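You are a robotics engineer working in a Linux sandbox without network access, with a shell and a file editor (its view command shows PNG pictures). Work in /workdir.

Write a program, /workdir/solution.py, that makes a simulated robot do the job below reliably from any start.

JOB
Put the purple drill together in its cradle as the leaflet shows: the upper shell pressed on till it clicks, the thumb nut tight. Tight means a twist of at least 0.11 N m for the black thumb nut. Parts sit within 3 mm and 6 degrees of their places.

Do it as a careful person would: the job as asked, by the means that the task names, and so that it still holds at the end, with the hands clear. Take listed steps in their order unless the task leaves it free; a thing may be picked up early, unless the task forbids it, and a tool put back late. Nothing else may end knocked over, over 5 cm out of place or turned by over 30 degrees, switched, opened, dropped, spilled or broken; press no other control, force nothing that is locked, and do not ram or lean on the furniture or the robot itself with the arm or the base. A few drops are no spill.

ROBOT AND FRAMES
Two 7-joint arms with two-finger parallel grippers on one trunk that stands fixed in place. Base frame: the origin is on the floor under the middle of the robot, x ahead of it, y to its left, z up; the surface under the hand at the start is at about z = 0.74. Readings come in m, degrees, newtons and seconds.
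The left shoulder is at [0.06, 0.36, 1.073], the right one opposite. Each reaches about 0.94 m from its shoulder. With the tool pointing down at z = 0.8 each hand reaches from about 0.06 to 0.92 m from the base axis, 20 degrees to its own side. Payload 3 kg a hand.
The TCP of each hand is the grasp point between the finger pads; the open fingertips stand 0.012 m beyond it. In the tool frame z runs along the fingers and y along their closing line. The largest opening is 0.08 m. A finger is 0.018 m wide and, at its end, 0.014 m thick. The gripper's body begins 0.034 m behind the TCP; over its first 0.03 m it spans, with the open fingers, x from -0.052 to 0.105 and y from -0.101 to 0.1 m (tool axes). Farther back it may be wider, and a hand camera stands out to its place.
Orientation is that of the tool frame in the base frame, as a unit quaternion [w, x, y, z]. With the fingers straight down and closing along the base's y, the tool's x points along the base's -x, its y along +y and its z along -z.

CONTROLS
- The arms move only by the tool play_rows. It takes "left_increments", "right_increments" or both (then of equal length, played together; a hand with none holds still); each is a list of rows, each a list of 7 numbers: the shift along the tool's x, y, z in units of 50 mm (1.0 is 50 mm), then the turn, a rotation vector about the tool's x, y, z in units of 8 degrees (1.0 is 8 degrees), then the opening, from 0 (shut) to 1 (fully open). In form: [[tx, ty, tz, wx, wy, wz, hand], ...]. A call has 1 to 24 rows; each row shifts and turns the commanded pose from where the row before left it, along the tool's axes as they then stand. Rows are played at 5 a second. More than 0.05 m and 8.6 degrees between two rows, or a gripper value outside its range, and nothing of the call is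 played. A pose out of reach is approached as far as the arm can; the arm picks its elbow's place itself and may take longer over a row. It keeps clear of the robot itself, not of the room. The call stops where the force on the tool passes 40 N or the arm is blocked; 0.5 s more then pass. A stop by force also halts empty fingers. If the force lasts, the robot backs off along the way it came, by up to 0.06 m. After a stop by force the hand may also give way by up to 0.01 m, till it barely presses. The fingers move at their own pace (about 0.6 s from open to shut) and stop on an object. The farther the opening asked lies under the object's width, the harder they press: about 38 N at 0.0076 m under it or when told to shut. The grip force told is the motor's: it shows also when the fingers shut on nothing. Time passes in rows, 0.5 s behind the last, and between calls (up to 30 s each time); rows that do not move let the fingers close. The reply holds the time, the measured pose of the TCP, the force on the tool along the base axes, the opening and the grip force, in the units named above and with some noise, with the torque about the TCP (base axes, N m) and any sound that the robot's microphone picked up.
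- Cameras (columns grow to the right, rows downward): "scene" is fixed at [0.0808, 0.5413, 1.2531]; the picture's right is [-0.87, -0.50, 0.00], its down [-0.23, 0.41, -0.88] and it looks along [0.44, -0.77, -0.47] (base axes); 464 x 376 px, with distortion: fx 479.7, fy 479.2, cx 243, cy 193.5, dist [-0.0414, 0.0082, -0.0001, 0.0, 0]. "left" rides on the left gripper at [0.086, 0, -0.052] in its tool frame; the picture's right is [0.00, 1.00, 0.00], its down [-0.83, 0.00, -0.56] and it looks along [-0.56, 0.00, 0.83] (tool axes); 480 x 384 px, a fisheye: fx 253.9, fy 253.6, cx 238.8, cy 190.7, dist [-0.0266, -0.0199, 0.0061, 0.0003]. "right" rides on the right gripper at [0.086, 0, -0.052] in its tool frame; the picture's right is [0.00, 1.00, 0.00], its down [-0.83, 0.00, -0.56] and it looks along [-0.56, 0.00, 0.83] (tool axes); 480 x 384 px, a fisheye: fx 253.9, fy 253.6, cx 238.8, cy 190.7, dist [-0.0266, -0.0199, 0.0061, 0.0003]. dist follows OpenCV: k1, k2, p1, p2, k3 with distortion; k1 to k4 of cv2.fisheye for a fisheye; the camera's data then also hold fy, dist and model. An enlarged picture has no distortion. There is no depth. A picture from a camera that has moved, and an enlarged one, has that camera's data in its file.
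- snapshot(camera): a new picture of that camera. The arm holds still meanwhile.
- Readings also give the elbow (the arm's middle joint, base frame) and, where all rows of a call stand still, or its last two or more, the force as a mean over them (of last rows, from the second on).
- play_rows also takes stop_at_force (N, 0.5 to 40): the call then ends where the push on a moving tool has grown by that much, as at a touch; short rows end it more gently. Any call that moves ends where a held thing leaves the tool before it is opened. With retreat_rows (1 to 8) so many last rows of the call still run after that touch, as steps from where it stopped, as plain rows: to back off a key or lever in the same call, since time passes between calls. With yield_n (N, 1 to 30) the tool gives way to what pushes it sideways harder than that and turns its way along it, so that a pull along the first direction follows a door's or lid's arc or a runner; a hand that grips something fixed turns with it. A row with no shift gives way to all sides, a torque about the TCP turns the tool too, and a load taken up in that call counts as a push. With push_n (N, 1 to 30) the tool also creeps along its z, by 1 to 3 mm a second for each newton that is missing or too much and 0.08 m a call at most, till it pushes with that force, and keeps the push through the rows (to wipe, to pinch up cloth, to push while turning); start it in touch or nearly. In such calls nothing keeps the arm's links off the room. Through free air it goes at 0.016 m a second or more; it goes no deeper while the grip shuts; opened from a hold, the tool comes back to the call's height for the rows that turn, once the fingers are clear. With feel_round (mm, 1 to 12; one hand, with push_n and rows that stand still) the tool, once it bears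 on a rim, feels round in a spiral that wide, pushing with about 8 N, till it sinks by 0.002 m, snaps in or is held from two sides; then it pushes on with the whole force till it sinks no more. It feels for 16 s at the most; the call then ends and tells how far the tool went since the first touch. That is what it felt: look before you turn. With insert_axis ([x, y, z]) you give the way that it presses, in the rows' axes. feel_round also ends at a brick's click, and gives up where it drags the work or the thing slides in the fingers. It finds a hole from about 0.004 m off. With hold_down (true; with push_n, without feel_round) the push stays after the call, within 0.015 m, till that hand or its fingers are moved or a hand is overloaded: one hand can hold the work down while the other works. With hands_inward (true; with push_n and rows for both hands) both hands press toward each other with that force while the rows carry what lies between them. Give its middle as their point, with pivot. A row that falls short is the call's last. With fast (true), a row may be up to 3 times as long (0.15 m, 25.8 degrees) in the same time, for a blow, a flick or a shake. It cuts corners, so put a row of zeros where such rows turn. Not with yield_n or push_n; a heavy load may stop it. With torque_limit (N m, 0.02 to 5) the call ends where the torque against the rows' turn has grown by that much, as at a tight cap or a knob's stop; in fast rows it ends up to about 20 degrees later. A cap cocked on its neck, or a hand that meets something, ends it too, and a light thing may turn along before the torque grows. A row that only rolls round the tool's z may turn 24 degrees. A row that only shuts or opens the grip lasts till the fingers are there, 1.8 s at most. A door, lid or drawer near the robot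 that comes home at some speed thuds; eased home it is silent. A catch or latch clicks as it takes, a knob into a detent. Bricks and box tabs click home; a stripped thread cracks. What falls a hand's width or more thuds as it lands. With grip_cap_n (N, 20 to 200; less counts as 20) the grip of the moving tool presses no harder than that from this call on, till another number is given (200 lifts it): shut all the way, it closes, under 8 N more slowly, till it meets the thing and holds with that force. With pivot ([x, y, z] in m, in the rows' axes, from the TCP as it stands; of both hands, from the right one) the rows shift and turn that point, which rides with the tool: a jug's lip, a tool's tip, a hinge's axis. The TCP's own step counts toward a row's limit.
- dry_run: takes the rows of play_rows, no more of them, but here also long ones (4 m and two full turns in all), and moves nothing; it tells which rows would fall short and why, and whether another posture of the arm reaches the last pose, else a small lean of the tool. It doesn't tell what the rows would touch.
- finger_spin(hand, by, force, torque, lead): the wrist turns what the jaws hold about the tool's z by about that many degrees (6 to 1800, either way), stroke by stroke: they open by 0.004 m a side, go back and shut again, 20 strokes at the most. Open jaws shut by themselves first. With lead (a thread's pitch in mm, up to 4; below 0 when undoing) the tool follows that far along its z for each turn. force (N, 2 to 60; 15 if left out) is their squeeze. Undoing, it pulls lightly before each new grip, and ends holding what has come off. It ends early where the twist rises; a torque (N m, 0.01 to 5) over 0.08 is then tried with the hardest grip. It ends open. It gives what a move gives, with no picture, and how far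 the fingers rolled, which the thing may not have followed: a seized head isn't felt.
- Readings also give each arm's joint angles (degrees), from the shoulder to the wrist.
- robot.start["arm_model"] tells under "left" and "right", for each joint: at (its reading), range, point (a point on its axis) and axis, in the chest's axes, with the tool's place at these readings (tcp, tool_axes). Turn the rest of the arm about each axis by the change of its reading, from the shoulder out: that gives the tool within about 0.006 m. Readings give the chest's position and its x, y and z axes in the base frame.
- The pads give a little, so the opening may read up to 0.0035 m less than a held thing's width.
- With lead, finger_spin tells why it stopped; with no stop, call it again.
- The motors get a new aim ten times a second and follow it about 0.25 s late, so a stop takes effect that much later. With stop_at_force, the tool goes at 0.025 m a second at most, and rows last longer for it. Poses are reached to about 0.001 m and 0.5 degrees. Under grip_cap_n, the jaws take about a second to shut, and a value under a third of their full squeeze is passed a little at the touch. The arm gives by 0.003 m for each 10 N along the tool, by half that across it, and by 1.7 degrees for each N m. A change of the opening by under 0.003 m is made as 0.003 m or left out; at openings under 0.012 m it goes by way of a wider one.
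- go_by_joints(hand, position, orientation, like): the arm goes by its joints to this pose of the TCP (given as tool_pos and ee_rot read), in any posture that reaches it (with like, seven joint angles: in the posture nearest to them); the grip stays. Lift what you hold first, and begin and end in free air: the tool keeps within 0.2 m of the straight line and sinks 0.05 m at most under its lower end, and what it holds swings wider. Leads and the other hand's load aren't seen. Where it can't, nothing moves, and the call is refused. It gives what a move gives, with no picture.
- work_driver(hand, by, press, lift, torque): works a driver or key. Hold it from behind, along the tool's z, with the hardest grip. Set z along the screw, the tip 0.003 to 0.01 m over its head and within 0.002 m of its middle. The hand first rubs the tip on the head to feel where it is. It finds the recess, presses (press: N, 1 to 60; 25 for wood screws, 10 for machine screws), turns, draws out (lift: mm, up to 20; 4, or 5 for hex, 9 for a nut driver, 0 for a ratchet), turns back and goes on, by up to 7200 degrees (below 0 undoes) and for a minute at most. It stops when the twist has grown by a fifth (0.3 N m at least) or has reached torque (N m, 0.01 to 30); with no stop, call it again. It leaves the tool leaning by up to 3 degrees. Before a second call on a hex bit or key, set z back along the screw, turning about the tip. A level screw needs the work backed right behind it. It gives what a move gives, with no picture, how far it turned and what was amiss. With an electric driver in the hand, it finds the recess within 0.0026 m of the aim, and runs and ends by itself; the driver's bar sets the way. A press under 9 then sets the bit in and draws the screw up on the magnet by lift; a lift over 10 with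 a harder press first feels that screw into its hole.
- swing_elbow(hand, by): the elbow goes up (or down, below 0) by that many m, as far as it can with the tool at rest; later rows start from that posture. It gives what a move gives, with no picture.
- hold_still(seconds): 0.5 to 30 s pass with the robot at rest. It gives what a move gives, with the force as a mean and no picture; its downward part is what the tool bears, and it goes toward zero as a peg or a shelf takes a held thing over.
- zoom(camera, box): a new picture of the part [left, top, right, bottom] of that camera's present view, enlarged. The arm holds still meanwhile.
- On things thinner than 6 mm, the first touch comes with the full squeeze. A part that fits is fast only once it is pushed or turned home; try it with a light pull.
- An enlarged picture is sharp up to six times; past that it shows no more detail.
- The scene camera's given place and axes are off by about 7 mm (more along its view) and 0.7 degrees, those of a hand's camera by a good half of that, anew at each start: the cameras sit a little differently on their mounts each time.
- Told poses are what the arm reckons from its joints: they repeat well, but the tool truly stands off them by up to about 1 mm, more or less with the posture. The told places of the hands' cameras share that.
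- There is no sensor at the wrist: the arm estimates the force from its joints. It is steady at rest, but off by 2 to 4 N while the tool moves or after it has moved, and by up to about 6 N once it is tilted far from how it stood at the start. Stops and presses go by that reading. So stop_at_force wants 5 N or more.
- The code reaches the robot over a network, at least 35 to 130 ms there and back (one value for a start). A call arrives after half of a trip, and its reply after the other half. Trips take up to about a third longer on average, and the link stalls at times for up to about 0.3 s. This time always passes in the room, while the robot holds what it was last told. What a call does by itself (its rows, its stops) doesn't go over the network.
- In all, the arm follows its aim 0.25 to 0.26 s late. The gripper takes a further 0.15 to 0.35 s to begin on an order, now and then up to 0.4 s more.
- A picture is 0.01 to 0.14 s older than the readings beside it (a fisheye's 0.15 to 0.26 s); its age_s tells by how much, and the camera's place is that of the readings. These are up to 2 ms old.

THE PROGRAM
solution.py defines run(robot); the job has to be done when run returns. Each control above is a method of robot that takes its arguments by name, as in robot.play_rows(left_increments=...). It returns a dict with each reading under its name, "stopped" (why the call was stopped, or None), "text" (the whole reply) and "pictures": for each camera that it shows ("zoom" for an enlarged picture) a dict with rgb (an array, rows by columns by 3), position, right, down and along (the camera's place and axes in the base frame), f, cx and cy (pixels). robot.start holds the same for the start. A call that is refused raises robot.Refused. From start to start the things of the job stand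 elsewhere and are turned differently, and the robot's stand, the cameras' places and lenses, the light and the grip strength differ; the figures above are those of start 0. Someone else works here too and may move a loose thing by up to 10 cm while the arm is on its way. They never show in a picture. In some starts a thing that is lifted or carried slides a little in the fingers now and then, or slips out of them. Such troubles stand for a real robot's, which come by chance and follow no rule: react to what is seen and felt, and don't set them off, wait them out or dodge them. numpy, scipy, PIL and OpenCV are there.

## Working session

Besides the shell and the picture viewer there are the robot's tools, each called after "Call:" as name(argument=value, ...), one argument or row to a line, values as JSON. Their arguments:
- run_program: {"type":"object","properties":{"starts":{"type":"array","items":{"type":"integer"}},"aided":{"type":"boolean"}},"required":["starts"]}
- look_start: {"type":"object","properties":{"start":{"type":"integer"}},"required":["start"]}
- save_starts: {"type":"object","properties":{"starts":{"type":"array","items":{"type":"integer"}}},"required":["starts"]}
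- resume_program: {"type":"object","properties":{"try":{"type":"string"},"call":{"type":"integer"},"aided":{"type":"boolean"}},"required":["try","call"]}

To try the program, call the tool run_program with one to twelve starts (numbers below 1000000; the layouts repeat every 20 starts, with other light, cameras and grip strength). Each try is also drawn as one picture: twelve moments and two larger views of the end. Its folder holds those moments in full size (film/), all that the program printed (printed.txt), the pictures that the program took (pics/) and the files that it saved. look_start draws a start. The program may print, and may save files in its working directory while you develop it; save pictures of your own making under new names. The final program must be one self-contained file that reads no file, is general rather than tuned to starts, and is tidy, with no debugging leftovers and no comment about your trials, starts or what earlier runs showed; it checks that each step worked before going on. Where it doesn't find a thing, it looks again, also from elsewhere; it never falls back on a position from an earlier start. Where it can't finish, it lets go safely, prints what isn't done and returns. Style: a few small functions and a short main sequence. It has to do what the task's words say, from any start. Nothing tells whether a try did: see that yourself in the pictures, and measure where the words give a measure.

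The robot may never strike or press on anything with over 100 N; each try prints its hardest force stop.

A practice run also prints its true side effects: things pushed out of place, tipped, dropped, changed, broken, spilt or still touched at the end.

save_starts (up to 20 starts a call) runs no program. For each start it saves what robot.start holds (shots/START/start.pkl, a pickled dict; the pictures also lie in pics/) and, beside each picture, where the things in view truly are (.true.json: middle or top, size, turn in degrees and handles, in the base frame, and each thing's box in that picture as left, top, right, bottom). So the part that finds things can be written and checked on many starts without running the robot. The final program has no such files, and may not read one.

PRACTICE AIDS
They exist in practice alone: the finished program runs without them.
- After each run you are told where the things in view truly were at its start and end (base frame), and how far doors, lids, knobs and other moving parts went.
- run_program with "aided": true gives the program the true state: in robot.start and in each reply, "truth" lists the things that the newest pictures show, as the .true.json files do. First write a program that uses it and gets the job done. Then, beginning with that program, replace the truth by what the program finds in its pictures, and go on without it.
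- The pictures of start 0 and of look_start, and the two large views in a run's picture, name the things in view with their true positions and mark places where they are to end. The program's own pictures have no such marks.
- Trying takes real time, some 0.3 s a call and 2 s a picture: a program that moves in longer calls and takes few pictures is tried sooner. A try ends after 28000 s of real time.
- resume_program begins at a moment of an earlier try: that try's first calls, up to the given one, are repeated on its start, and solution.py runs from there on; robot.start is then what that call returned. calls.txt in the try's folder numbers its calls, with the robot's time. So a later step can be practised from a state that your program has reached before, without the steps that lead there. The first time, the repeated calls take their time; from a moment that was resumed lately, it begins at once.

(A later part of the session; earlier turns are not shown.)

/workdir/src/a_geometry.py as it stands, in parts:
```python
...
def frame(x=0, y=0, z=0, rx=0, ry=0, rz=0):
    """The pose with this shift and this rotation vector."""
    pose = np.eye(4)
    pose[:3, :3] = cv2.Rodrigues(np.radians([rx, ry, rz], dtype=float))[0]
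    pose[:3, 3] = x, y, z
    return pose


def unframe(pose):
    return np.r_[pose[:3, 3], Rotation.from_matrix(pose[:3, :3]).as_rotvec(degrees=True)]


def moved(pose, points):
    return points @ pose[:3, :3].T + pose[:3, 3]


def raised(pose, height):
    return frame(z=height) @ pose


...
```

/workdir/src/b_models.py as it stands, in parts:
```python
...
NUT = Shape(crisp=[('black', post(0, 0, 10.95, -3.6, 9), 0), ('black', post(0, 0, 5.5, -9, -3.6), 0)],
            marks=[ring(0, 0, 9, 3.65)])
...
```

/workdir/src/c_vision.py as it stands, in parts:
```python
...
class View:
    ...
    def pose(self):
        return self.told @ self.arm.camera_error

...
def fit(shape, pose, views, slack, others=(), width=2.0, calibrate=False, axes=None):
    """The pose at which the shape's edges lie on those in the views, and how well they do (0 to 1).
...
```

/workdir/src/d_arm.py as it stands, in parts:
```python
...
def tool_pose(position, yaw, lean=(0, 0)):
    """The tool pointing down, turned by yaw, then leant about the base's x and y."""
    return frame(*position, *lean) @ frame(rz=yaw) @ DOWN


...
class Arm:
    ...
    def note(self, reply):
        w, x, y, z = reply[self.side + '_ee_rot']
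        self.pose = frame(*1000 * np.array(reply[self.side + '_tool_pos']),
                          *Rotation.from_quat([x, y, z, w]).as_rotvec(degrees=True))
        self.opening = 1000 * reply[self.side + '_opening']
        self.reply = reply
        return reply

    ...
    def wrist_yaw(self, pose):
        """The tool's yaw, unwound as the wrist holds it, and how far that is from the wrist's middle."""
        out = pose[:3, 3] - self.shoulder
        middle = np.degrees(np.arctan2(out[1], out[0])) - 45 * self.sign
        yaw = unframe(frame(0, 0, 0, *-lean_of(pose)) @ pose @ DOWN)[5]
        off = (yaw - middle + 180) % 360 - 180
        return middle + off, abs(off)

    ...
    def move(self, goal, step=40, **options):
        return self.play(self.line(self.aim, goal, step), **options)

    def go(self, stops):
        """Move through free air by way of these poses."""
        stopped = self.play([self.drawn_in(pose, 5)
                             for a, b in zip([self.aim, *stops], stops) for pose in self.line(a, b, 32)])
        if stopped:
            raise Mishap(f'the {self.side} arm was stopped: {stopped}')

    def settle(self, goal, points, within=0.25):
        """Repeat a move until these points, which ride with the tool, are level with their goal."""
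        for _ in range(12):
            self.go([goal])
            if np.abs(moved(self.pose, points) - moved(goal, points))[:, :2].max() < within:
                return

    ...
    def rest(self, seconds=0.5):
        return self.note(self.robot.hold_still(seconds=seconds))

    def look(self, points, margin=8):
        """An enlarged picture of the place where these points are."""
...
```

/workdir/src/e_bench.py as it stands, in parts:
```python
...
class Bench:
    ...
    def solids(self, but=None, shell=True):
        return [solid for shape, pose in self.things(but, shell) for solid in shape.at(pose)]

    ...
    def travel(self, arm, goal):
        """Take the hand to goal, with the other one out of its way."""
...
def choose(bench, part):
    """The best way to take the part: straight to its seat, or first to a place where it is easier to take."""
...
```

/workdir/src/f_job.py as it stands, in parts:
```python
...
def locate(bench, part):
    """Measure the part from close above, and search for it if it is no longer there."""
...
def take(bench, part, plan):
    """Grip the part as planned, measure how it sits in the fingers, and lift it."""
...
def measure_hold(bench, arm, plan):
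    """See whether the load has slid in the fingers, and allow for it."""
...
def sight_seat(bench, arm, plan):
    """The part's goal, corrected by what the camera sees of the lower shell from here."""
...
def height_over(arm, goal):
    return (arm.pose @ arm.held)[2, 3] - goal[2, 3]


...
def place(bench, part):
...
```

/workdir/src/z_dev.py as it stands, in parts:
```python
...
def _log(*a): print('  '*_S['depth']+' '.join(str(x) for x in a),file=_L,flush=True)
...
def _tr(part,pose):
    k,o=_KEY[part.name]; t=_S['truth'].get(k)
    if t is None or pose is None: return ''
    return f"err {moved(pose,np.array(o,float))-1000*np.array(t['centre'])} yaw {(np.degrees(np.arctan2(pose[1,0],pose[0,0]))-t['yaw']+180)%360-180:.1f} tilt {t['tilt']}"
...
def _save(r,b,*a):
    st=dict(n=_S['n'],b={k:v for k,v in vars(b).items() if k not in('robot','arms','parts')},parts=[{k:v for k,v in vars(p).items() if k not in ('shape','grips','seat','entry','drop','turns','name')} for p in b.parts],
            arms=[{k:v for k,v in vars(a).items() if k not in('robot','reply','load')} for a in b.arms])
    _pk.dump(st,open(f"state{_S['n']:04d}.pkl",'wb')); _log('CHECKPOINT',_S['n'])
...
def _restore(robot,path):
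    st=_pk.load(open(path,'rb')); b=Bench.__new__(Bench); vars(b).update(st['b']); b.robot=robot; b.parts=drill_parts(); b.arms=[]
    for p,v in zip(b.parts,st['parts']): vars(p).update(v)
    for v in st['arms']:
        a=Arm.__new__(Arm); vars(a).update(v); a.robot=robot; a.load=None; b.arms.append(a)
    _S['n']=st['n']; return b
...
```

```bash
cd /workdir && cat runs/018*/log.txt | cut -c1-1300
```

```text
over [-1.2, 1.0, -2.1] 0.0
#508 play_rows {'stop_at_force': 6} STOP: the force on the tool changed by as much as was asked; the commanded p F [-2.4, -1.6, -0.1] pos [0.6358, 0.0025, 0.8136] op 0.0 []
touch [-0.  -0.  -2.6  0.1  0.1 -0.1]
#509 play_rows {'push_n': 10} STOP: None F [-7.1, -4.2, 11.3] pos [0.6362, 0.0028, 0.8134] op 0.0 []
push 10 [ 0.3 -0.4 -2.4  0.1  0.2 -0. ] clock: 634.5 | left_tool_pos: [0.3595, 0.4496, 1.0701] | left_ee_rot: [-0.001, 0.707, 0.707, 0.002] | left_wrist_force: [0.4, 0.5, -2.9] | left_mean force: [0.29, 0.46, -2.83] | left_ft_torque: [0.04, -0.03, 0.08] | left_opening: 0.08 | left_finger_force: 0.0 | left_joint angles: [-3.8, -44.8, -11.7, 157.8, -9.1, 66.6, -98.5] | left_elbow: [-0.1059, 0.3659, 1.354] | right_tool_pos: [0.6362, 0.0028, 0.8134] | right_ee_rot: [-0.001, 0.997, -0.079, 0.002] | right_wrist_force: [-7.1, -4.2, 11.3] | right_mean force: [-6.36, -3.68, 9.69] | right_ft_torque: [-0.27, -0.39, 0.14] | right_opening: 0.0 | right_finger_force: 34.3 | right_joint angles: [30.1, 42.5, 2.4, 95.5, -2.4, 41.9, -137.3] | right_elbow: [0.2959, -0.22, 1.25] | right joints allow a turn about the tool's z of: [290.0, -100.0] | chest position: [-0.0003, -0.0001, 1.0731] | chest axes: [[1.0, 0.0, 0.0003], [0.0, 1.0, 0.0001], [-0.0003, -0.0001, 1.0]]
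#510 play_rows {'push_n': 20} STOP: None F [-8.6, -5.5, 19.7] pos [0.6364, 0.0033, 0.813] op 0.0 []
push 20 [ 0.4 -0.9 -2.   0.   0.5 -0. ] clock: 636.6 | left_tool_pos: [0.3593, 0.4496, 1.0703] | left_ee_rot: [-0.001, 0.707, 0.707, 0.002] | left_wrist_force: [0.3, 0.6, -2.8] | left_mean force: [0.3, 0.48, -2.85] | left_ft_torque: [0.02, -0.05, 0.07] | left_opening: 0.08 | left_finger_force: 0.1 | left_joint angles: [-3.8, -44.8, -11.7, 157.8, -9.1, 66.6, -98.5] | left_elbow: [-0.1059, 0.3659, 1.354] | right_tool_pos: [0.6364, 0.0033, 0.813] | right_ee_rot: [0.0, 0.997, -0.079, 0.004] | right_wrist_force: [-8.6, -5.5, 19.7] | right_mean force: [-8.56, -5.34, 18.85] | right_ft_torque: [-0.37, -0.44, 0.12] | right_opening: 0.0 | right_finger_force: 34.3 | right_joint angles: [30.2, 42.6, 2.3, 95.5, -2.6, 41.6, -137.0] | right_elbow: [0.296, -0.2189, 1.2501] | right joints allow a turn about the tool's z of: [290.0, -100.0] | chest position: [-0.0006, -0.0001, 1.0731] | chest axes: [[1.0, 0.0, 0.0006], [0.0, 1.0, 0.0001], [-0.0006, -0.0001, 1.0]]
#511 play_rows {'push_n': 30} STOP: None F [-13.5, -9.3, 31.4] pos [0.6364, 0.003, 0.8123] op 0.0 ['heard: snap']
    TEXT right joints allow a turn about the tool's z of: [290.0, -100.0] | heard: snap
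push 30 [ 0.5 -0.6 -1.3  0.2  0.2 -0.1] clock: 638.8 | left_tool_pos: [0.3589, 0.4495, 1.0704] | left_ee_rot: [-0.001, 0.707, 0.707, 0.002] | left_wrist_force: [0.3, 0.5, -2.8] | left_mean force: [0.28, 0.47, -2.85] | left_ft_torque: [0.03, -0.05, 0.07] | left_opening: 0.08 | left_finger_force: 0.0 | left_joint angles: [-3.8, -44.8, -11.7, 157.8, -9.1, 66.6, -98.5] | left_elbow: [-0.1059, 0.3659, 1.354] | right_tool_pos: [0.6364, 0.003, 0.8123] | right_ee_rot: [-0.002, 0.997, -0.078, 0.002] | right_wrist_force: [-13.5, -9.3, 31.4] | right_mean force: [-13.04, -8.91, 29.0] | right_ft_torque: [-0.33, -0.29, 0.16] | right_opening: 0.0 | right_finger_force: 33.7 | right_joint angles: [29.9, 42.8, 2.5, 95.4, -2.6, 41.6, -137.3] | right_elbow: [0.297, -0.2202, 1.249] | right joints allow a turn about the tool's z of: [290.0, -100.0] | chest position: [-0.0009, -0.0002, 1.0731] | chest axes: [[1.0, 0.0, 0.0009], [0.0, 1.0, 0.0002], [-0.0009, -0.0002, 1.0]] | heard: snap
#514 fit1 UPPER_SHELL moved [ 0.1  0.2  0.2 -0.2  0.6 -0.4] merit 0.70
err [-0.2 -0.5 -0.5] yaw -0.2 tilt 0
over [-1.8, 0.1, -1.4] 0.0
#519 play_rows {'stop_at_force': 6} STOP: the force on the tool changed by as much as was asked; the commanded p F [-1.0, 1.0, 0.2] pos [0.6811, -0.0025, 0.8186] op 0.0 []
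touch [ 0.3 -0.3 -1.6  0.1  0.1  0. ]
#520 play_rows {'push_n': 10} STOP: None F [-5.4, -1.7, 11.4] pos [0.6812, -0.0024, 0.8185] op 0.0 []
push 10 [ 0.4 -0.4 -1.5  0.   0.1  0. ] clock: 651.0 | left_tool_pos: [0.3595, 0.4497, 1.0702] | left_ee_rot: [-0.001, 0.707, 0.707, 0.002] | left_wrist_force: [0.6, 0.9, 0.0] | left_mean force: [0.58, 0.87, -0.14] | left_ft_torque: [-0.05, 0.05, -0.06] | left_opening: 0.08 | left_finger_force: 0.0 | left_joint angles: [-3.8, -44.8, -11.7, 157.8, -9.1, 66.6, -98.5] | left_elbow: [-0.1059, 0.3659, 1.354] | right_tool_pos: [0.6812, -0.0024, 0.8185] | right_ee_rot: [0.0, 0.997, -0.079, 0.001] | right_wrist_force: [-5.4, -1.7, 11.4] | right_mean force: [-4.79, -1.32, 9.71] | right_ft_torque: [-0.36, -0.23, 0.25] | right_opening: 0.0 | right_finger_force: 34.3 | right_joint angles: [27.0, 48.0, 3.6, 84.5, -3.6, 47.6, -139.1] | right_elbow: [0.3162, -0.2241, 1.2229] | right joints allow a turn about the tool's z of: [280.0, -90.0] | chest position: [-0.0005, -0.0001, 1.073] | chest axes: [[1.0, 0.0, 0.0004], [0.0, 1.0, 0.0001], [-0.0004, -0.0001, 1.0]]
#521 play_rows {'push_n': 20} STOP: None F [-9.3, -3.9, 20.5] pos [0.6813, -0.0024, 0.8185] op 0.0 []
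push 20 [ 0.4 -0.4 -1.5 -0.   0.   0. ] clock: 653.2 | left_tool_pos: [0.3592, 0.4493, 1.0701] | left_ee_rot: [-0.001, 0.707, 0.707, 0.002] | left_wrist_force: [0.6, 0.9, -0.1] | left_mean force: [0.57, 0.87, -0.16] | left_ft_torque: [-0.05, 0.04, -0.06] | left_opening: 0.08 | left_finger_force: 0.0 | left_joint angles: [-3.8, -44.8, -11.7, 157.8, -9.1, 66.6, -98.5] | left_elbow: [-0.1059, 0.3659, 1.354] | right_tool_pos: [0.6813, -0.0024, 0.8185] | right_ee_rot: [0.0, 0.997, -0.079, 0.0] | right_wrist_force: [-9.3, -3.9, 20.5] | right_mean force: [-8.7, -3.65, 19.21] | right_ft_torque: [-0.42, -0.12, 0.27] | right_opening: 0.0 | right_finger_force: 34.0 | right_joint angles: [27.0, 48.1, 3.7, 84.3, -3.7, 47.7, -139.1] | right_elbow: [0.3162, -0.2241, 1.2229] | right joints allow a turn about the tool's z of: [280.0, -90.0] | chest position: [-0.0007, 0.0, 1.0729] | chest axes: [[1.0, 0.0, 0.0007], [0.0, 1.0, 0.0001], [-0.0007, -0.0001, 1.0]]
#522 play_rows {'push_n': 30} STOP: None F [-13.1, -6.3, 29.7] pos [0.6813, -0.0024, 0.8185] op 0.0 []
push 30 [ 0.4 -0.4 -1.5  0.   0.  -0.1] clock: 655.3 | left_tool_pos: [0.3589, 0.4493, 1.0702] | left_ee_rot: [-0.001, 0.707, 0.707, 0.002] | left_wrist_force: [0.6, 0.9, -0.2] | left_mean force: [0.57, 0.85, -0.15] | left_ft_torque: [-0.05, 0.06, -0.06] | left_opening: 0.08 | left_finger_force: 0.0 | left_joint angles: [-3.8, -44.8, -11.7, 157.8, -9.1, 66.6, -98.5] | left_elbow: [-0.1059, 0.3659, 1.354] | right_tool_pos: [0.6813, -0.0024, 0.8185] | right_ee_rot: [0.0, 0.997, -0.078, 0.0] | right_wrist_force: [-13.1, -6.3, 29.7] | right_mean force: [-12.9, -6.12, 29.01] | right_ft_torque: [-0.47, -0.01, 0.31] | right_opening: 0.0 | right_finger_force: 34.3 | right_joint angles: [26.9, 48.2, 3.7, 84.2, -3.7, 47.7, -139.2] | right_elbow: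 [0.3171, -0.224, 1.2221] | right joints allow a turn about the tool's z of: [280.0, -90.0] | chest position: [-0.001, -0.0001, 1.0729] | chest axes: [[1.0, 0.0, 0.001], [0.0, 1.0, 0.0002], [-0.001, -0.0002, 1.0]]
#525 fit2 UPPER_SHELL moved [-0.1 -0.2  0.2 -0.1  0.6 -0.6] merit 0.76
err [-0.2 -0.5 -0.5] yaw -0.2 tilt 0
over [-0.6, -0.1, -2.5] 0.0
#530 play_rows {'stop_at_force': 6} STOP: the force on the tool changed by as much as was asked; the commanded p F [1.1, 1.5, 0.1] pos [0.5426, -0.0021, 0.8125] op 0.0 []
touch [-0.2 -0.  -1.6  0.1  0.1 -0. ]
#531 play_rows {'push_n': 10} STOP: None F [-2.6, -1.4, 10.9] pos [0.5426, -0.0021, 0.8124] op 0.0 []
push 10 [-0.2 -0.  -1.5  0.1  0.1 -0. ] clock: 667.6 | left_tool_pos: [0.3597, 0.4495, 1.07] | left_ee_rot: [-0.001, 0.707, 0.707, 0.002] | left_wrist_force: [0.1, 0.1, -0.8] | left_mean force: [0.17, 0.17, -0.8] | left_ft_torque: [-0.02, 0.07, 0.0] | left_opening: 0.08 | left_finger_force: 0.0 | left_joint angles: [-3.8, -44.8, -11.7, 157.8, -9.1, 66.6, -98.5] | left_elbow: [-0.1059, 0.3659, 1.354] | right_tool_pos: [0.5426, -0.0021, 0.8124] | right_ee_rot: [-0.001, 0.997, -0.083, 0.001] | right_wrist_force: [-2.6, -1.4, 10.9] | right_mean force: [-2.25, -1.14, 9.87] | right_ft_torque: [-0.44, -0.05, 0.2] | right_opening: 0.0 | right_finger_force: 34.3 | right_joint angles: [31.7, 31.9, 4.7, 115.6, -4.7, 32.6, -130.8] | right_elbow: [0.2579, -0.2299, 1.298] | right joints allow a turn about the tool's z of: [290.0, -110.0] | chest position: [-0.0002, -0.0, 1.0731] | chest axes: [[1.0, 0.0, 0.0003], [0.0, 1.0, 0.0001], [-0.0003, -0.0001, 1.0]]
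#532 play_rows {'push_n': 20} STOP: None F [-5.7, -3.8, 19.6] pos [0.5426, -0.002, 0.8123] op 0.0 []
push 20 [-0.2 -0.1 -1.4  0.   0.1  0.1] clock: 669.8 | left_tool_pos: [0.3594, 0.4493, 1.0702] | left_ee_rot: [-0.001, 0.707, 0.707, 0.002] | left_wrist_force: [0.2, 0.2, -0.8] | left_mean force: [0.19, 0.16, -0.8] | left_ft_torque: [-0.04, 0.08, 0.0] | left_opening: 0.08 | left_finger_force: 0.1 | left_joint angles: [-3.8, -44.8, -11.7, 157.8, -9.1, 66.6, -98.5] | left_elbow: [-0.1059, 0.3659, 1.354] | right_tool_pos: [0.5426, -0.002, 0.8123] | right_ee_rot: [0.0, 0.996, -0.084, 0.001] | right_wrist_force: [-5.7, -3.8, 19.6] | right_mean force: [-5.55, -3.78, 19.18] | right_ft_torque: [-0.49, -0.01, 0.19] | right_opening: 0.0 | right_finger_force: 33.5 | right_joint angles: [31.7, 31.9, 4.7, 115.6, -4.8, 32.6, -130.7] | right_elbow: [0.2579, -0.2299, 1.298] | right joints allow a turn about the tool's z of: [290.0, -110.0] | chest position: [-0.0004, -0.0, 1.073] | chest axes: [[1.0, 0.0, 0.0005], [0.0, 1.0, 0.0001], [-0.0005, -0.0001, 1.0]]
#533 play_rows {'push_n': 30} STOP: None F [-8.7, -6.3, 28.2] pos [0.5426, -0.002, 0.8123] op 0.0 []
push 30 [-0.2 -0.1 -1.4  0.1  0.2  0.1] clock: 671.9 | left_tool_pos: [0.3591, 0.4493, 1.0703] | left_ee_rot: [-0.001, 0.707, 0.707, 0.002] | left_wrist_force: [0.2, 0.2, -0.9] | left_mean force: [0.2, 0.13, -0.82] | left_ft_torque: [-0.04, 0.09, -0.01] | left_opening: 0.08 | left_finger_force: 0.0 | left_joint angles: [-3.8, -44.8, -11.7, 157.8, -9.1, 66.6, -98.5] | left_elbow: [-0.1059, 0.3659, 1.354] | right_tool_pos: [0.5426, -0.002, 0.8123] | right_ee_rot: [-0.001, 0.996, -0.084, 0.002] | right_wrist_force: [-8.7, -6.3, 28.2] | right_mean force: [-9.12, -6.6, 29.16] | right_ft_torque: [-0.54, 0.04, 0.17] | right_opening: 0.0 | right_finger_force: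 34.0 | right_joint angles: [31.7, 32.0, 4.8, 115.5, -4.8, 32.6, -130.6] | right_elbow: [0.2579, -0.2299, 1.298] | right joints allow a turn about the tool's z of: [290.0, -110.0] | chest position: [-0.0006, -0.0001, 1.073] | chest axes: [[1.0, 0.0, 0.0007], [0.0, 1.0, 0.0002], [-0.0007, -0.0002, 1.0]]
#536 fit3 UPPER_SHELL moved [ 0.   0.5  0.6 -1.2 -1.6  0.3] merit 0.70
err [-0.2 -0.5 -0.5] yaw -0.2 tilt 0
CHECKPOINT 536
END 536 261s
```

```bash
cd /workdir && cat > tmp/x.py <<'EOF'
def _resume(robot):
    b=_restore(robot,'/workdir/runs/018_start2/state0536.pkl')
    b.parts[7].pose=b.shell
    place(b,b.parts[8])
    part=b.parts[9]
    locate(b,part); plan=choose(b,part); take(b,part,plan); arm=plan.arm
    b.travel(arm, raised(plan.goal, part.entry + 12) @ inv(arm.held))
    measure_hold(b, arm, plan)
    _log('held',unframe(arm.held))
    goal = sight_seat(b, arm, plan)
    arm.settle(raised(goal, part.entry + 2) @ inv(arm.held), moved(arm.held, part.shape.corners), 0.3)
    _save(None,b)
    arm.move(raised(goal, 0) @ inv(arm.held), step=2, stop_at_force=6)
    _log('height',height_over(arm,goal),arm.reply['text'][-300:])
    arm.look(moved(arm.pose@arm.held,part.shape.skin),30)
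    _save(None,b)
    for i in range(3):
        r=arm.note(robot.finger_spin(hand=arm.side,by=360,force=15,torque=0.15,lead=1.0))
        arm.aim=arm.pose
        _log('height',height_over(arm,goal),unframe(inv(goal)@arm.pose@arm.held),r['clock'],_tr(part,goal))
        arm.look(moved(arm.pose@arm.held,part.shape.skin),30)
        _log(_tr(part,goal))
    _save(None,b)
EOF
./mk tmp/x.py
```

```text
(no output)
```

Call:
resume_program(
  try="018_start2",
  call=536,
  aided=true,
)

```text
start 2: the program ran to its end; ended at 826 s after 75 calls; force stops 0; side effects: none; picture: runs/019_start2/film.png
truly, at the start (base frame, m): drill motor middle [0.656, -0.266, 0.758], turned 100.0 degrees; drill gearbox middle [0.738, -0.334, 0.762], turned 84.0 degrees; trigger switch middle [0.626, -0.175, 0.752], turned 104.0 degrees; speed control board middle [0.617, -0.411, 0.751], turned 101.0 degrees; contact block middle [0.423, 0.02, 0.751], turned -128.0 degrees; work light middle [0.462, -0.339, 0.75], turned 165.0 degrees; direction slider middle [0.501, -0.124, 0.769], turned -95.0 degrees; bit holder middle [0.538, -0.219, 0.746], turned -9.0 degrees; upper drill shell middle [0.471, 0.232, 0.755], turned 117.0 degrees; black thumb nut middle [0.494, -0.29, 0.749], turned -60.0 degrees; battery cell middle [0.592, 0.393, 0.766], turned 90.0 degrees; battery cell middle [0.538, 0.393, 0.766], turned 90.0 degrees; lower drill shell middle [0.621, -0.003, 0.79], turned -90.0 degrees; slider stand middle [0.501, -0.124, 0.752], turned -95.0 degrees; battery cell middle [0.592, 0.447, 0.766], turned 90.0 degrees; cell stand middle [0.565, 0.42, 0.748], turned -90.0 degrees
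truly, at the end (base frame, m): drill gearbox middle [0.691, -0.079, 0.779], turned -90.0 degrees; speed control board middle [0.605, -0.13, 0.751], turned -108.0 degrees; contact block middle [0.533, 0.008, 0.779], turned -89.0 degrees; direction slider middle [0.661, -0.003, 0.779], turned 90.0 degrees; bit holder middle [0.542, 0.019, 0.806], turned -90.0 degrees; upper drill shell middle [0.621, -0.003, 0.794], turned -89.0 degrees; black thumb nut middle [0.542, 0.042, 0.825], turned -160.0 degrees; lower drill shell middle [0.621, -0.003, 0.79], turned -90.0 degrees; slider stand middle [0.501, -0.124, 0.752], turned -95.0 degrees; battery cell middle [0.538, 0.447, 0.766], turned 90.0 degrees; battery cell middle [0.538, 0.393, 0.766], turned 90.0 degrees; purple drill leaflet middle [0.909, 0.039, 0.873], turned -91.0 degrees; battery cell middle [0.592, 0.393, 0.766], turned 90.0 degrees; battery cell middle [0.592, 0.447, 0.766], turned 90.0 degrees; cell stand middle [0.565, 0.42, 0.748], turned -90.0 degrees; battery cover middle [0.705, 0.42, 0.776], turned -90.0 degrees
```

```bash
cd /workdir && ./lg 019 900; ls runs/019*/pics | tail -8
```

```text
#536 [77s] place bit holder
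    spot bit holder [ 538.  -219.2  745.9    0.    -0.    -8.9] err [-0.  -0.2 -0.1] yaw 0.1 tilt 0
  plan right cost 1 pitch 0 roll 0 w 18 open 26 lift 0 seats True goal [542.4  20.9 805.2   0.1   0.  -90.2]
    spot bit holder [ 537.9 -219.3  745.8   -0.    -0.    -8.9] err [-0.1 -0.3 -0.2] yaw 0.1 tilt 0
    #548 settle [-0.  -0.2  0.  -0.2  0.2  0.1]
    #551 settle [ 0.1 -0.3  0.1  0.2 -0.2 -0.3]
    #554 fit1 HOLDER moved [-1.   0.2  0.2  0.1  0.1  0. ] merit 0.78
    #554 fit2 HOLDER moved [ 0.   0.   0.   0.1 -0.  -0. ] merit 0.78
    held vs plan [-1.   0.2  0.2  0.1  0.1  0. ] opening 16.8 err [  0.5   0.1 -45.4] yaw 0.1 tilt 0
    #560 hold3 same [-0.2 -0.   0.2 -0.  -0.1  0. ] [0.77, 0.77, 0.77, 0.77, 0.77, 0.77, 0.77] op 16.8
    #562 fit4 LOWER_SHELL moved [-0.  0.  0. -0. -0. -0.] merit 0.00
    #564 settle [-0.1 -0.2 -0.5 -0.   0.2  0.1]
    #565 play_rows {'stop_at_force': 7} STOP: None F [-1.7, 1.3, -0.9] pos [0.5423, 0.0136, 0.8138] op 0.0168 []
    lowered [ 0.2  0.2  0.8 -0.1 -0.1 -0.1] lift 0
    #570 fit5 HOLDER moved [-0.   0.4  0.9 -0.1  0.1  0. ] merit 0.84
    seated? [-0.   0.4  0.9 -0.1  0.1  0. ] err [-0.6  0.9 -0.8] yaw -0.2 tilt 0
CHECKPOINT 570
  spot thumb nut [ 494.  -289.9  749.     0.     0.   108.5] err [-0.   0.1 -0. ] yaw 168.5 tilt 0
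plan right cost 1 pitch 0 roll 0 w 22 open 34 lift 0 seats True goal [542.5  43.8 820.2   0.1  -0.1  14.8]
  spot thumb nut [ 494.1 -289.8  749.     0.     0.   110.9] err [ 0.1  0.2 -0. ] yaw 170.9 tilt 0
  #583 settle [ 0.  -0.3  0.1  0.2  0.5  0.2]
  #587 settle [ 0.3 -0.  -0.1 -0.2  0.2 -0.1]
  #590 fit6 NUT moved [ 0.3  0.4  0.1  0.  -0.1  0.2] merit 0.56
  #590 fit7 NUT moved [-0.6 -2.1  1.2 -1.   0.5  0. ] merit 0.55
  held vs plan [ 0.3  0.4  0.1  0.  -0.1  0.2] opening 21.4 err [  1.5  -0.7 -44.9] yaw 171.3 tilt 0
#596 hold8 same [-0.6 -0.   0.4  0.  -0.5  0. ] [0.49, 0.48, 0.49, 0.49, 0.36, 0.33, 0.24] op 21.4
held [  -0.4   -0.2   10.9 -109.3  142.9    0. ]
#598 fit9 LOWER_SHELL moved [-0.4  0.5  0.1 -0.  -0.  -0.1] merit 0.41
#599 settle [ 0.1  0.2 -0.9  0.1 -0.  -0. ]
CHECKPOINT 599
#600 play_rows {'stop_at_force': 6} STOP: the force on the tool changed by as much as was asked; the commanded p F [-1.4, 0.6, -2.3] pos [0.5428, 0.0442, 0.8458] op 0.0214 []
height 14.522859467557964 about the tool's z of: [200.0, -190.0]
chest position: [-0.0, 0.0, 1.0731]
chest axes: [[1.0, 0.0, 0.0], [0.0, 1.0, 0.0], [0.0, 0.0, 1.0]]
stopped in row 6 (right hand): the force on the tool changed by as much as was asked; the commanded pose now lies on the row's line, as far along as the tool got
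CHECKPOINT 602
#603 finger_spin {'hand': 'right', 'by': 360, 'force': 15, 'torque': 0.15, 'lead': 1.0} STOP: None F [-0.4, 2.3, -0.2] pos [0.5427, 0.0444, 0.8445] op 0.0344 []
    TEXT fingers rolled: 360.0 | strokes: 3
height 13.21964425903684 [  -0.6   -0.2   13.2   -0.1    0.3 -179.7] 766.2 err [ 0.1  1.3 -5.7] yaw 172.7 tilt 0
err [ 0.1  1.3 -5.7] yaw 172.7 tilt 0
#606 finger_spin {'hand': 'right', 'by': 360, 'force': 15, 'torque': 0.15, 'lead': 1.0} STOP: None F [-2.5, -0.5, -0.9] pos [0.5426, 0.0427, 0.8444] op 0.0342 []
    TEXT fingers rolled: 360.0 | strokes: 3
height 13.120309040686607 [  -1.1   -1.8   13.1    0.1    0.  -179.9] 795.7 err [ 0.1  1.3 -4.7] yaw 173.7 tilt 0
err [ 0.1  1.3 -4.7] yaw 173.7 tilt 0
#609 finger_spin {'hand': 'right', 'by': 360, 'force': 15, 'torque': 0.15, 'lead': 1.0} STOP: None F [-0.6, 0.3, -1.0] pos [0.5422, 0.042, 0.8439] op 0.0342 []
    TEXT fingers rolled: 360.0 | strokes: 3
height 12.621952817693227 [  -1.7   -2.4   12.6    0.1   -0.4 -179.8] 824.6 err [ 1.1  2.3 -4.7] yaw 174.7 tilt 0
err [ 1.1  2.3 -4.7] yaw 174.7 tilt 0
CHECKPOINT 611
END 611 294s
660_zoom.json
660_zoom.png
663_zoom.json
663_zoom.png
667_zoom.json
667_zoom.png
670_zoom.json
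670_zoom.png
```

```bash
cd /workdir && cat mont.py | head -20; python - <<'EOF'
import cv2,numpy as np
ims=[cv2.resize(cv2.imread(f'/workdir/runs/019_start2/pics/{n}_zoom.png'),(500,440)) for n in (660,663,667,670)]
cv2.imwrite('/workdir/tmp/a.png',np.vstack([np.hstack(ims[:2]),np.hstack(ims[2:])]))
EOF
ls runs/019*/pics | tail -30 | grep png
```

```text
import sys,cv2,numpy as np
def mont(files,cols,out,scale=1):
    ims=[cv2.imread(f) if isinstance(f,str) else f for f in files]
    h=max(i.shape[0] for i in ims);w=max(i.shape[1] for i in ims)
    rows=(len(ims)+cols-1)//cols
    M=np.zeros((rows*h,cols*w,3),np.uint8)
    for k,i in enumerate(ims):
        M[k//cols*h:k//cols*h+i.shape[0],k%cols*w:k%cols*w+i.shape[1]]=i
    if scale!=1: M=cv2.resize(M,None,fx=scale,fy=scale,interpolation=cv2.INTER_CUBIC if scale>1 else cv2.INTER_AREA)
    cv2.imwrite(out,M)
if __name__=='__main__':
    mont(sys.argv[4:],int(sys.argv[2]),sys.argv[1],float(sys.argv[3]))
597_zoom.png
602_zoom.png
611_zoom.png
617_zoom.png
619_zoom.png
627_zoom.png
632_zoom.png
637_zoom.png
648_zoom.png
654_zoom.png
656_zoom.png
660_zoom.png
663_zoom.png
667_zoom.png
670_zoom.png
```

View /workdir/tmp/a.png

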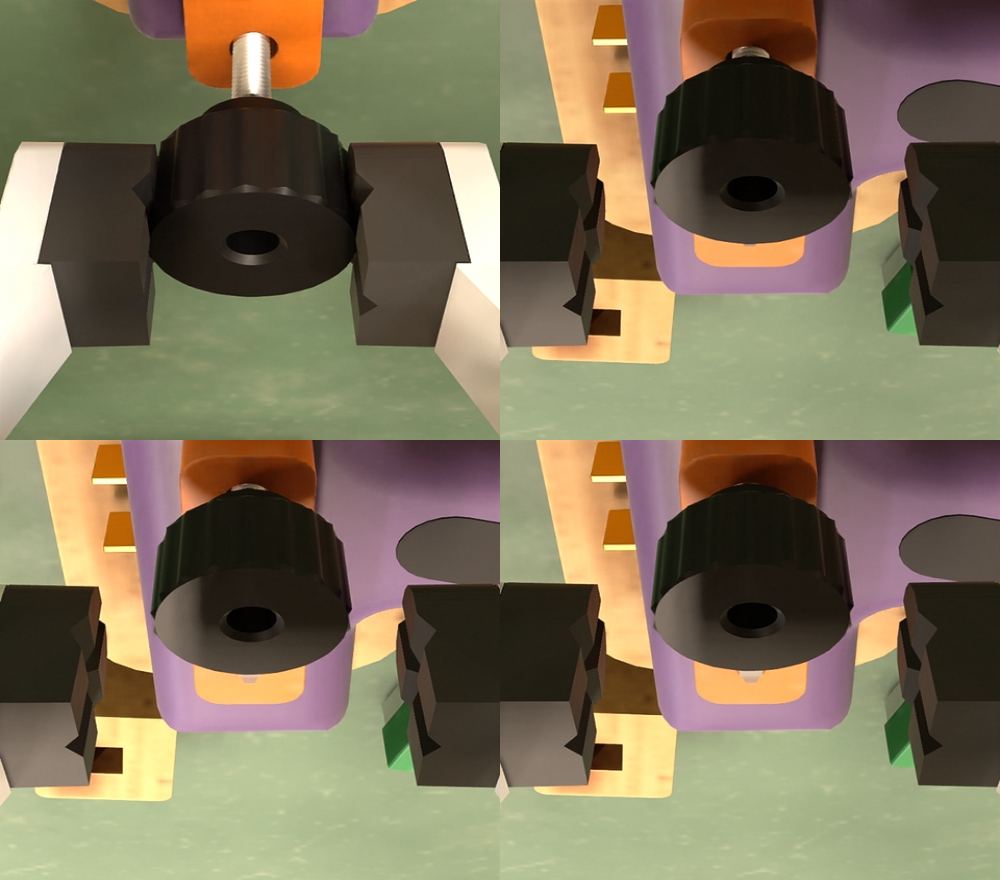

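```bash
cd /workdir && cat > tmp/x.py <<'EOF'
def _resume(robot):
    b=_restore(robot,'/workdir/runs/019_start2/state0611.pkl')
    part=b.parts[9]; arm=b.arms[0]; arm.rest(); arm.grip=34
    seat=arm.shell@frame(*part.seat)
    yaw=arm.wrist_yaw(arm.pose)[0]
    h=5
    for i in range(4):
        view=arm.look(moved(raised(seat,h),part.shape.skin),30)
        p,m=fit(NUT,raised(seat,h),[view],(0.5,0.5,3,0.5,0.5,0.1),b.solids(but=part),1.5)
        h=p[2,3]-seat[2,3]
        _log('h',h,_tr(part,p))
        arm.settle(tool_pose(seat[:3,3]+[0,0,h+11],yaw),np.zeros((1,3)))
        r=arm.note(robot.finger_spin(hand=arm.side,by=1080,force=15,torque=0.15,lead=0.8))
        arm.aim=arm.pose
        _log(arm.pose[:3,3]-seat[:3,3],r['clock'],r['text'].replace('\n',' | ')[-500:], [k for k in r])
    view=arm.look(moved(raised(seat,h),part.shape.skin),30)
    _save(None,b)
EOF
./mk tmp/x.py
```

```text
(no output)
```

Call:
resume_program(
  try="019_start2",
  call=611,
  aided=true,
)

```text
start 2: the program ran to its end; ended at 996 s after 38 calls; force stops 0; side effects: none; picture: runs/020_start2/film.png
truly, at the start (base frame, m): drill motor middle [0.656, -0.266, 0.758], turned 100.0 degrees; drill gearbox middle [0.738, -0.334, 0.762], turned 84.0 degrees; trigger switch middle [0.626, -0.175, 0.752], turned 104.0 degrees; speed control board middle [0.617, -0.411, 0.751], turned 101.0 degrees; contact block middle [0.423, 0.02, 0.751], turned -128.0 degrees; work light middle [0.462, -0.339, 0.75], turned 165.0 degrees; direction slider middle [0.501, -0.124, 0.769], turned -95.0 degrees; bit holder middle [0.538, -0.219, 0.746], turned -9.0 degrees; upper drill shell middle [0.471, 0.232, 0.755], turned 117.0 degrees; black thumb nut middle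 [0.494, -0.29, 0.749], turned -60.0 degrees; battery cell middle [0.592, 0.393, 0.766], turned 90.0 degrees; battery cell middle [0.538, 0.393, 0.766], turned 90.0 degrees; lower drill shell middle [0.621, -0.003, 0.79], turned -90.0 degrees; slider stand middle [0.501, -0.124, 0.752], turned -95.0 degrees; battery cell middle [0.592, 0.447, 0.766], turned 90.0 degrees; cell stand middle [0.565, 0.42, 0.748], turned -90.0 degrees
truly, at the end (base frame, m): drill gearbox middle [0.69, -0.08, 0.779], turned -91.0 degrees; trigger switch middle [0.636, -0.011, 0.779], turned -90.0 degrees; speed control board middle [0.605, -0.13, 0.751], turned -108.0 degrees; contact block middle [0.532, 0.01, 0.779], turned -90.0 degrees; direction slider middle [0.66, -0.003, 0.779], turned 90.0 degrees; bit holder middle [0.543, 0.021, 0.806], turned -90.0 degrees; upper drill shell middle [0.621, -0.003, 0.794], turned -90.0 degrees; black thumb nut middle [0.543, 0.044, 0.822], turned 25.0 degrees; lower drill shell middle [0.621, -0.003, 0.79], turned -90.0 degrees; slider stand middle [0.501, -0.124, 0.752], turned -95.0 degrees; battery cell middle [0.538, 0.447, 0.766], turned 90.0 degrees; battery cell middle [0.538, 0.393, 0.766], turned 90.0 degrees; purple drill leaflet middle [0.909, 0.039, 0.873], turned -91.0 degrees; battery cell middle [0.592, 0.393, 0.766], turned 90.0 degrees; battery cell middle [0.592, 0.447, 0.766], turned 90.0 degrees; cell stand middle [0.565, 0.42, 0.748], turned -90.0 degrees
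```

```bash
cd /workdir && ./lg 020 1500; ls runs/020*/pics | tail -8
```

```text
#614 fit1 NUT moved [-0.3  0.8 -0.5  0.1  0.1 -0. ] merit 0.58
h 4.498103421115957 err [ 0.3  1.2 -0.3] yaw 70.8 tilt 0
#626 settle [ 0.5  0.6  0.3  0.   0.2 -0.1]
#627 finger_spin {'hand': 'right', 'by': 1080, 'force': 15, 'torque': 0.15, 'lead': 0.8} STOP: None F [0.0, 0.4, -0.2] pos [0.5416, 0.0436, 0.8328] op 0.0346 []
    TEXT fingers rolled: 900.0 | strokes: 6
[-0.9 -0.2 12.6] 897.1 t_tool_pos: [0.5416, 0.0436, 0.8328] | right_ee_rot: [-0.001, 0.718, 0.697, 0.006] | right_wrist_force: [0.0, 0.4, -0.2] | right_mean force: [-0.04, 0.2, -0.36] | right_ft_torque: [-0.42, -0.17, 0.13] | right_opening: 0.0346 | right_finger_force: 0.1 | right_joint angles: [60.8, 35.0, -21.7, 109.4, 20.0, 38.6, 118.8] | right_elbow: [0.2061, -0.1621, 1.2881] | chest position: [-0.0, 0.0, 1.0731] | chest axes: [[1.0, 0.0, 0.0], [0.0, 1.0, 0.0], [0.0, 0.0, 1.0]] | fingers rolled: 900.0 | strokes: 6 ['stopped', 'text', 'clock', 'left_tool_pos', 'left_ee_rot', 'left_wrist_force', 'left_mean force', 'left_ft_torque', 'left_opening', 'left_finger_force', 'left_joint angles', 'left_elbow', 'right_tool_pos', 'right_ee_rot', 'right_wrist_force', 'right_mean force', 'right_ft_torque', 'right_opening', 'right_finger_force', 'right_joint angles', 'right_elbow', 'chest position', 'chest axes', 'fingers rolled', 'strokes', 'truth', 'pictures']
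#629 fit2 NUT moved [ 0.2 -0.3 -2.3  0.1 -0.1 -0. ] merit 0.49
h 2.2147586081669033 err [ 0.2 -0.4 -0.5] yaw -108.3 tilt 0
#635 settle [ 0.2 -0.1  0.1 -0.  -0.2 -0.2]
#636 finger_spin {'hand': 'right', 'by': 1080, 'force': 15, 'torque': 0.15, 'lead': 0.8} STOP: the twist at the wrist rose to the torque asked for F [-1.4, 0.3, -0.4] pos [0.5418, 0.0437, 0.8331] op 0.0342 []
    TEXT fingers rolled: 312.0 | strokes: 4 | stopped: the twist at the wrist rose to the torque asked for
[-0.7 -0.1 12.9] 939.1 0.206, 0.979, -0.001] | right_wrist_force: [-1.4, 0.3, -0.4] | right_mean force: [-1.39, 0.23, -0.46] | right_ft_torque: [-0.17, -0.38, 0.1] | right_opening: 0.0342 | right_finger_force: 0.1 | right_joint angles: [48.9, 33.2, -9.2, 109.5, 7.7, 37.9, 58.9] | right_elbow: [0.2291, -0.1871, 1.2929] | chest position: [-0.0, 0.0, 1.0731] | chest axes: [[1.0, 0.0, 0.0], [0.0, 1.0, 0.0], [0.0, 0.0, 1.0]] | fingers rolled: 312.0 | strokes: 4 | stopped: the twist at the wrist rose to the torque asked for ['stopped', 'text', 'clock', 'left_tool_pos', 'left_ee_rot', 'left_wrist_force', 'left_mean force', 'left_ft_torque', 'left_opening', 'left_finger_force', 'left_joint angles', 'left_elbow', 'right_tool_pos', 'right_ee_rot', 'right_wrist_force', 'right_mean force', 'right_ft_torque', 'right_opening', 'right_finger_force', 'right_joint angles', 'right_elbow', 'chest position', 'chest axes', 'fingers rolled', 'strokes', 'truth', 'pictures']
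#638 fit3 NUT moved [ 0.1 -0.2 -0.5 -0.   0.2 -0. ] merit 0.48
h 1.7327685753770083 err [ 0.2  0.8 -0. ] yaw -117.2 tilt 0
#640 settle [-0.2  0.2 -0.4  0.1  0.1  0.1]
#641 finger_spin {'hand': 'right', 'by': 1080, 'force': 15, 'torque': 0.15, 'lead': 0.8} STOP: the twist at the wrist rose to the torque asked for F [-1.5, -0.1, -0.4] pos [0.5424, 0.043, 0.8337] op 0.0354 []
    TEXT fingers rolled: 2.0 | strokes: 2 | stopped: the twist at the wrist rose to the torque asked for
[-0.1 -0.8 13.5] 964.5 -0.657, 0.754, 0.001] | right_wrist_force: [-1.5, -0.1, -0.4] | right_mean force: [-1.67, -0.04, -0.39] | right_ft_torque: [-0.26, -0.36, 0.12] | right_opening: 0.0354 | right_finger_force: 0.0 | right_joint angles: [32.0, 33.1, 8.1, 109.5, -7.0, 37.8, -37.9] | right_elbow: [0.258, -0.222, 1.2931] | chest position: [-0.0, 0.0, 1.0731] | chest axes: [[1.0, 0.0, 0.0], [0.0, 1.0, 0.0], [0.0, 0.0, 1.0]] | fingers rolled: 2.0 | strokes: 2 | stopped: the twist at the wrist rose to the torque asked for ['stopped', 'text', 'clock', 'left_tool_pos', 'left_ee_rot', 'left_wrist_force', 'left_mean force', 'left_ft_torque', 'left_opening', 'left_finger_force', 'left_joint angles', 'left_elbow', 'right_tool_pos', 'right_ee_rot', 'right_wrist_force', 'right_mean force', 'right_ft_torque', 'right_opening', 'right_finger_force', 'right_joint angles', 'right_elbow', 'chest position', 'chest axes', 'fingers rolled', 'strokes', 'truth', 'pictures']
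#643 fit4 NUT moved [ 0.8  0.3  0.5 -0.1 -0.1  0. ] merit 0.44
h 2.2124929576594923 err [-0.3  0.   0.5] yaw -117.2 tilt 0
#646 settle [-0.1  0.  -0.1 -0.   0.  -0.1]
#647 finger_spin {'hand': 'right', 'by': 1080, 'force': 15, 'torque': 0.15, 'lead': 0.8} STOP: the twist at the wrist rose to the torque asked for F [-3.4, 1.5, -0.6] pos [0.5421, 0.0433, 0.8335] op 0.0356 []
    TEXT fingers rolled: 23.0 | strokes: 2 | stopped: the twist at the wrist rose to the torque asked for
[-0.4 -0.5 13.3] 994.8 0.505, 0.863, 0.001] | right_wrist_force: [-3.4, 1.5, -0.6] | right_mean force: [-3.42, 1.28, -0.63] | right_ft_torque: [-0.44, -0.67, 0.12] | right_opening: 0.0356 | right_finger_force: 0.0 | right_joint angles: [38.2, 32.8, 1.8, 109.7, -1.4, 37.4, -19.9] | right_elbow: [0.2469, -0.2091, 1.2941] | chest position: [-0.0, 0.0, 1.0731] | chest axes: [[1.0, 0.0, 0.0], [0.0, 1.0, 0.0], [0.0, 0.0, 1.0]] | fingers rolled: 23.0 | strokes: 2 | stopped: the twist at the wrist rose to the torque asked for ['stopped', 'text', 'clock', 'left_tool_pos', 'left_ee_rot', 'left_wrist_force', 'left_mean force', 'left_ft_torque', 'left_opening', 'left_finger_force', 'left_joint angles', 'left_elbow', 'right_tool_pos', 'right_ee_rot', 'right_wrist_force', 'right_mean force', 'right_ft_torque', 'right_opening', 'right_finger_force', 'right_joint angles', 'right_elbow', 'chest position', 'chest axes', 'fingers rolled', 'strokes', 'truth', 'pictures']
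CHECKPOINT 649
END 649 424s
691_zoom.json
691_zoom.png
700_zoom.json
700_zoom.png
706_zoom.json
706_zoom.png
712_zoom.json
712_zoom.png
```

```bash
cd /workdir && cat > tmp/x.py <<'EOF'
def _resume(robot):
    b=_restore(robot,'/workdir/runs/020_start2/state0649.pkl')
    part=b.parts[9]; arm=b.arms[0]; arm.rest(); arm.grip=34
    seat=arm.shell@frame(*part.seat)
    arm.go([raised(arm.aim,50)])
    # side views
    for yaw,pitch in ((180,-22),(90,-28)):
        turn=tool_pose((0,0,0),yaw)@frame(ry=pitch)
        pose=frame(*seat[:3,3]+[0,0,5])@turn@frame(-10,0,-25)
        b.travel(arm,raised(pose,40)); arm.go([pose])
        view=arm.look(moved(seat,part.shape.skin),20)
        p,m=fit(NUT,raised(seat,1.5),[view],(0.5,0.5,3,0.5,0.5,0.1),b.solids(but=part),1.5)
        arm.go([raised(arm.aim,50)])
    yaw=-90
    b.travel(arm,tool_pose(seat[:3,3]+[0,0,40],yaw))
    for tq in (0.2,0.25,0.3,0.4,0.6,0.9):
        arm.settle(tool_pose(seat[:3,3]+[0,0,11],yaw),np.zeros((1,3)))
        r=arm.note(robot.finger_spin(hand=arm.side,by=180,force=15,torque=tq,lead=0.8))
        arm.aim=arm.pose
        view=arm.look(moved(seat,part.shape.skin),30)
        _log(tq,_S['truth']['black thumb nut'],_S['truth']['lower drill shell']['yaw'])
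EOF
./mk tmp/x.py
```

```text
(no output)
```

Call:
resume_program(
  try="020_start2",
  call=649,
  aided=true,
)

```text
start 2: the program ran to its end; ended at 1168 s after 60 calls; force stops 0; side effects: none; picture: runs/021_start2/film.png
truly, at the start (base frame, m): drill motor middle [0.656, -0.266, 0.758], turned 100.0 degrees; drill gearbox middle [0.738, -0.334, 0.762], turned 84.0 degrees; trigger switch middle [0.626, -0.175, 0.752], turned 104.0 degrees; speed control board middle [0.617, -0.411, 0.751], turned 101.0 degrees; contact block middle [0.423, 0.02, 0.751], turned -128.0 degrees; work light middle [0.462, -0.339, 0.75], turned 165.0 degrees; direction slider middle [0.501, -0.124, 0.769], turned -95.0 degrees; bit holder middle [0.538, -0.219, 0.746], turned -9.0 degrees; upper drill shell middle [0.471, 0.232, 0.755], turned 117.0 degrees; black thumb nut middle [0.494, -0.29, 0.749], turned -60.0 degrees; battery cell middle [0.592, 0.393, 0.766], turned 90.0 degrees; battery cell middle [0.538, 0.393, 0.766], turned 90.0 degrees; lower drill shell middle [0.621, -0.003, 0.79], turned -90.0 degrees; slider stand middle [0.501, -0.124, 0.752], turned -95.0 degrees; battery cell middle [0.592, 0.447, 0.766], turned 90.0 degrees; cell stand middle [0.565, 0.42, 0.748], turned -90.0 degrees
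truly, at the end (base frame, m): drill gearbox middle [0.689, -0.081, 0.779], turned -91.0 degrees; speed control board middle [0.605, -0.13, 0.751], turned -108.0 degrees; contact block middle [0.532, 0.01, 0.779], turned -90.0 degrees; direction slider middle [0.66, -0.004, 0.779], turned 90.0 degrees; bit holder middle [0.543, 0.021, 0.806], turned -90.0 degrees; upper drill shell middle [0.621, -0.003, 0.794], turned -90.0 degrees; black thumb nut middle [0.543, 0.044, 0.822], turned 22.0 degrees; lower drill shell middle [0.621, -0.003, 0.79], turned -91.0 degrees; slider stand middle [0.501, -0.124, 0.752], turned -95.0 degrees; battery cell middle [0.538, 0.447, 0.766], turned 90.0 degrees; battery cell middle [0.538, 0.393, 0.766], turned 90.0 degrees; purple drill leaflet middle [0.909, 0.039, 0.873], turned -91.0 degrees; battery cell middle [0.592, 0.393, 0.766], turned 90.0 degrees; battery cell middle [0.592, 0.447, 0.766], turned 90.0 degrees; cell stand middle [0.565, 0.42, 0.748], turned -90.0 degrees; battery cover middle [0.705, 0.42, 0.776], turned -90.0 degrees
```

```bash
cd /workdir && ./lg 021 400; ls runs/021*/pics | tail -16 | grep png
```

```text
#657 fit1 NUT moved [-0.3  0.9  0.1  0.   0.1  0. ] merit 0.54
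#664 fit2 NUT moved [ 0.9  0.   0.2 -0.1 -0.1 -0. ] merit 0.54
#672 settle [ 0.1  0.2 -0.2 -0.1  0.1 -0.1]
#673 finger_spin {'hand': 'right', 'by': 180, 'force': 15, 'torque': 0.2, 'lead': 0.8} STOP: the twist at the wrist rose to the torque asked for F [-1.2, -0.4, -0.5] pos [0.5429, 0.0441, 0.8315] op 0.0346 []
    TEXT fingers rolled: 60.0 | strokes: 2 | stopped: the twist at the wrist rose to the torque asked for
0.2 {'name': 'black thumb nut', 'centre': [0.543, 0.044, 0.822], 'size': [0.023, 0.022, 0.018], 'yaw': 23.0, 'tilt': 0, 'foot_top_z': [0.813, 0.831]} -90.0
#687 settle [ 0.1  0.  -0.3 -0.2  0.  -0.2]
#688 finger_spin {'hand': 'right', 'by': 180, 'force': 15, 'torque': 0.25, 'lead': 0.8} STOP: None F [-1.4, -0.5, -1.1] pos [0.5427, 0.0433, 0.8314] op 0.0348 []
    TEXT fingers rolled: 180.0 | strokes: 2
0.25 {'name': 'black thumb nut', 'centre': [0.543, 0.044, 0.822], 'size': [0.023, 0.022, 0.018], 'yaw': 23.0, 'tilt': 0, 'foot_top_z': [0.813, 0.831]} -91.0
#693 settle [ 0.2  0.  -0.5  0.1  0.1 -0.1]
#694 finger_spin {'hand': 'right', 'by': 180, 'force': 15, 'torque': 0.3, 'lead': 0.8} STOP: None F [-0.4, 0.2, 0.6] pos [0.5426, 0.0435, 0.8312] op 0.0348 []
    TEXT fingers rolled: 180.0 | strokes: 2
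0.3 {'name': 'black thumb nut', 'centre': [0.543, 0.044, 0.822], 'size': [0.023, 0.022, 0.018], 'yaw': 23.0, 'tilt': 0, 'foot_top_z': [0.813, 0.831]} -91.0
#698 settle [ 0.2  0.2  0.3 -0.3 -0.2  0.2]
#699 finger_spin {'hand': 'right', 'by': 180, 'force': 15, 'torque': 0.4, 'lead': 0.8} STOP: None F [-0.3, 0.0, 0.9] pos [0.5428, 0.0429, 0.8312] op 0.0348 []
    TEXT fingers rolled: 180.0 | strokes: 2
0.4 {'name': 'black thumb nut', 'centre': [0.543, 0.044, 0.822], 'size': [0.023, 0.022, 0.018], 'yaw': 22.0, 'tilt': 0, 'foot_top_z': [0.813, 0.831]} -91.0
#702 settle [-0.1  0.1  0.4  0.1  0.1  0. ]
#703 finger_spin {'hand': 'right', 'by': 180, 'force': 15, 'torque': 0.6, 'lead': 0.8} STOP: None F [-0.4, 0.1, -0.8] pos [0.5425, 0.044, 0.8311] op 0.0348 []
    TEXT fingers rolled: 180.0 | strokes: 2
0.6 {'name': 'black thumb nut', 'centre': [0.543, 0.044, 0.822], 'size': [0.023, 0.022, 0.018], 'yaw': 23.0, 'tilt': 0, 'foot_top_z': [0.813, 0.831]} -91.0
#706 settle [ 0.1 -0.1  0.1  0.2  0.4  0. ]
#707 finger_spin {'hand': 'right', 'by': 180, 'force': 15, 'torque': 0.9, 'lead': 0.8} STOP: None F [-1.1, -0.2, -0.6] pos [0.5426, 0.0434, 0.8312] op 0.0348 []
    TEXT fingers rolled: 180.0 | strokes: 2
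0.9 {'name': 'black thumb nut', 'centre': [0.543, 0.044, 0.822], 'size': [0.023, 0.022, 0.018], 'yaw': 22.0, 'tilt': 0, 'foot_top_z': [0.813, 0.831]} -91.0
END 709 613s
722_zoom.png
730_zoom.png
741_zoom.png
757_zoom.png
763_zoom.png
768_zoom.png
773_zoom.png
777_zoom.png
```

```bash
cd /workdir && python mont.py tmp/a.png 2 1 runs/021*/pics/722_zoom.png runs/021*/pics/730_zoom.png runs/021*/fit001.jpg runs/021*/fit002.jpg
```

```text
(no output)
```

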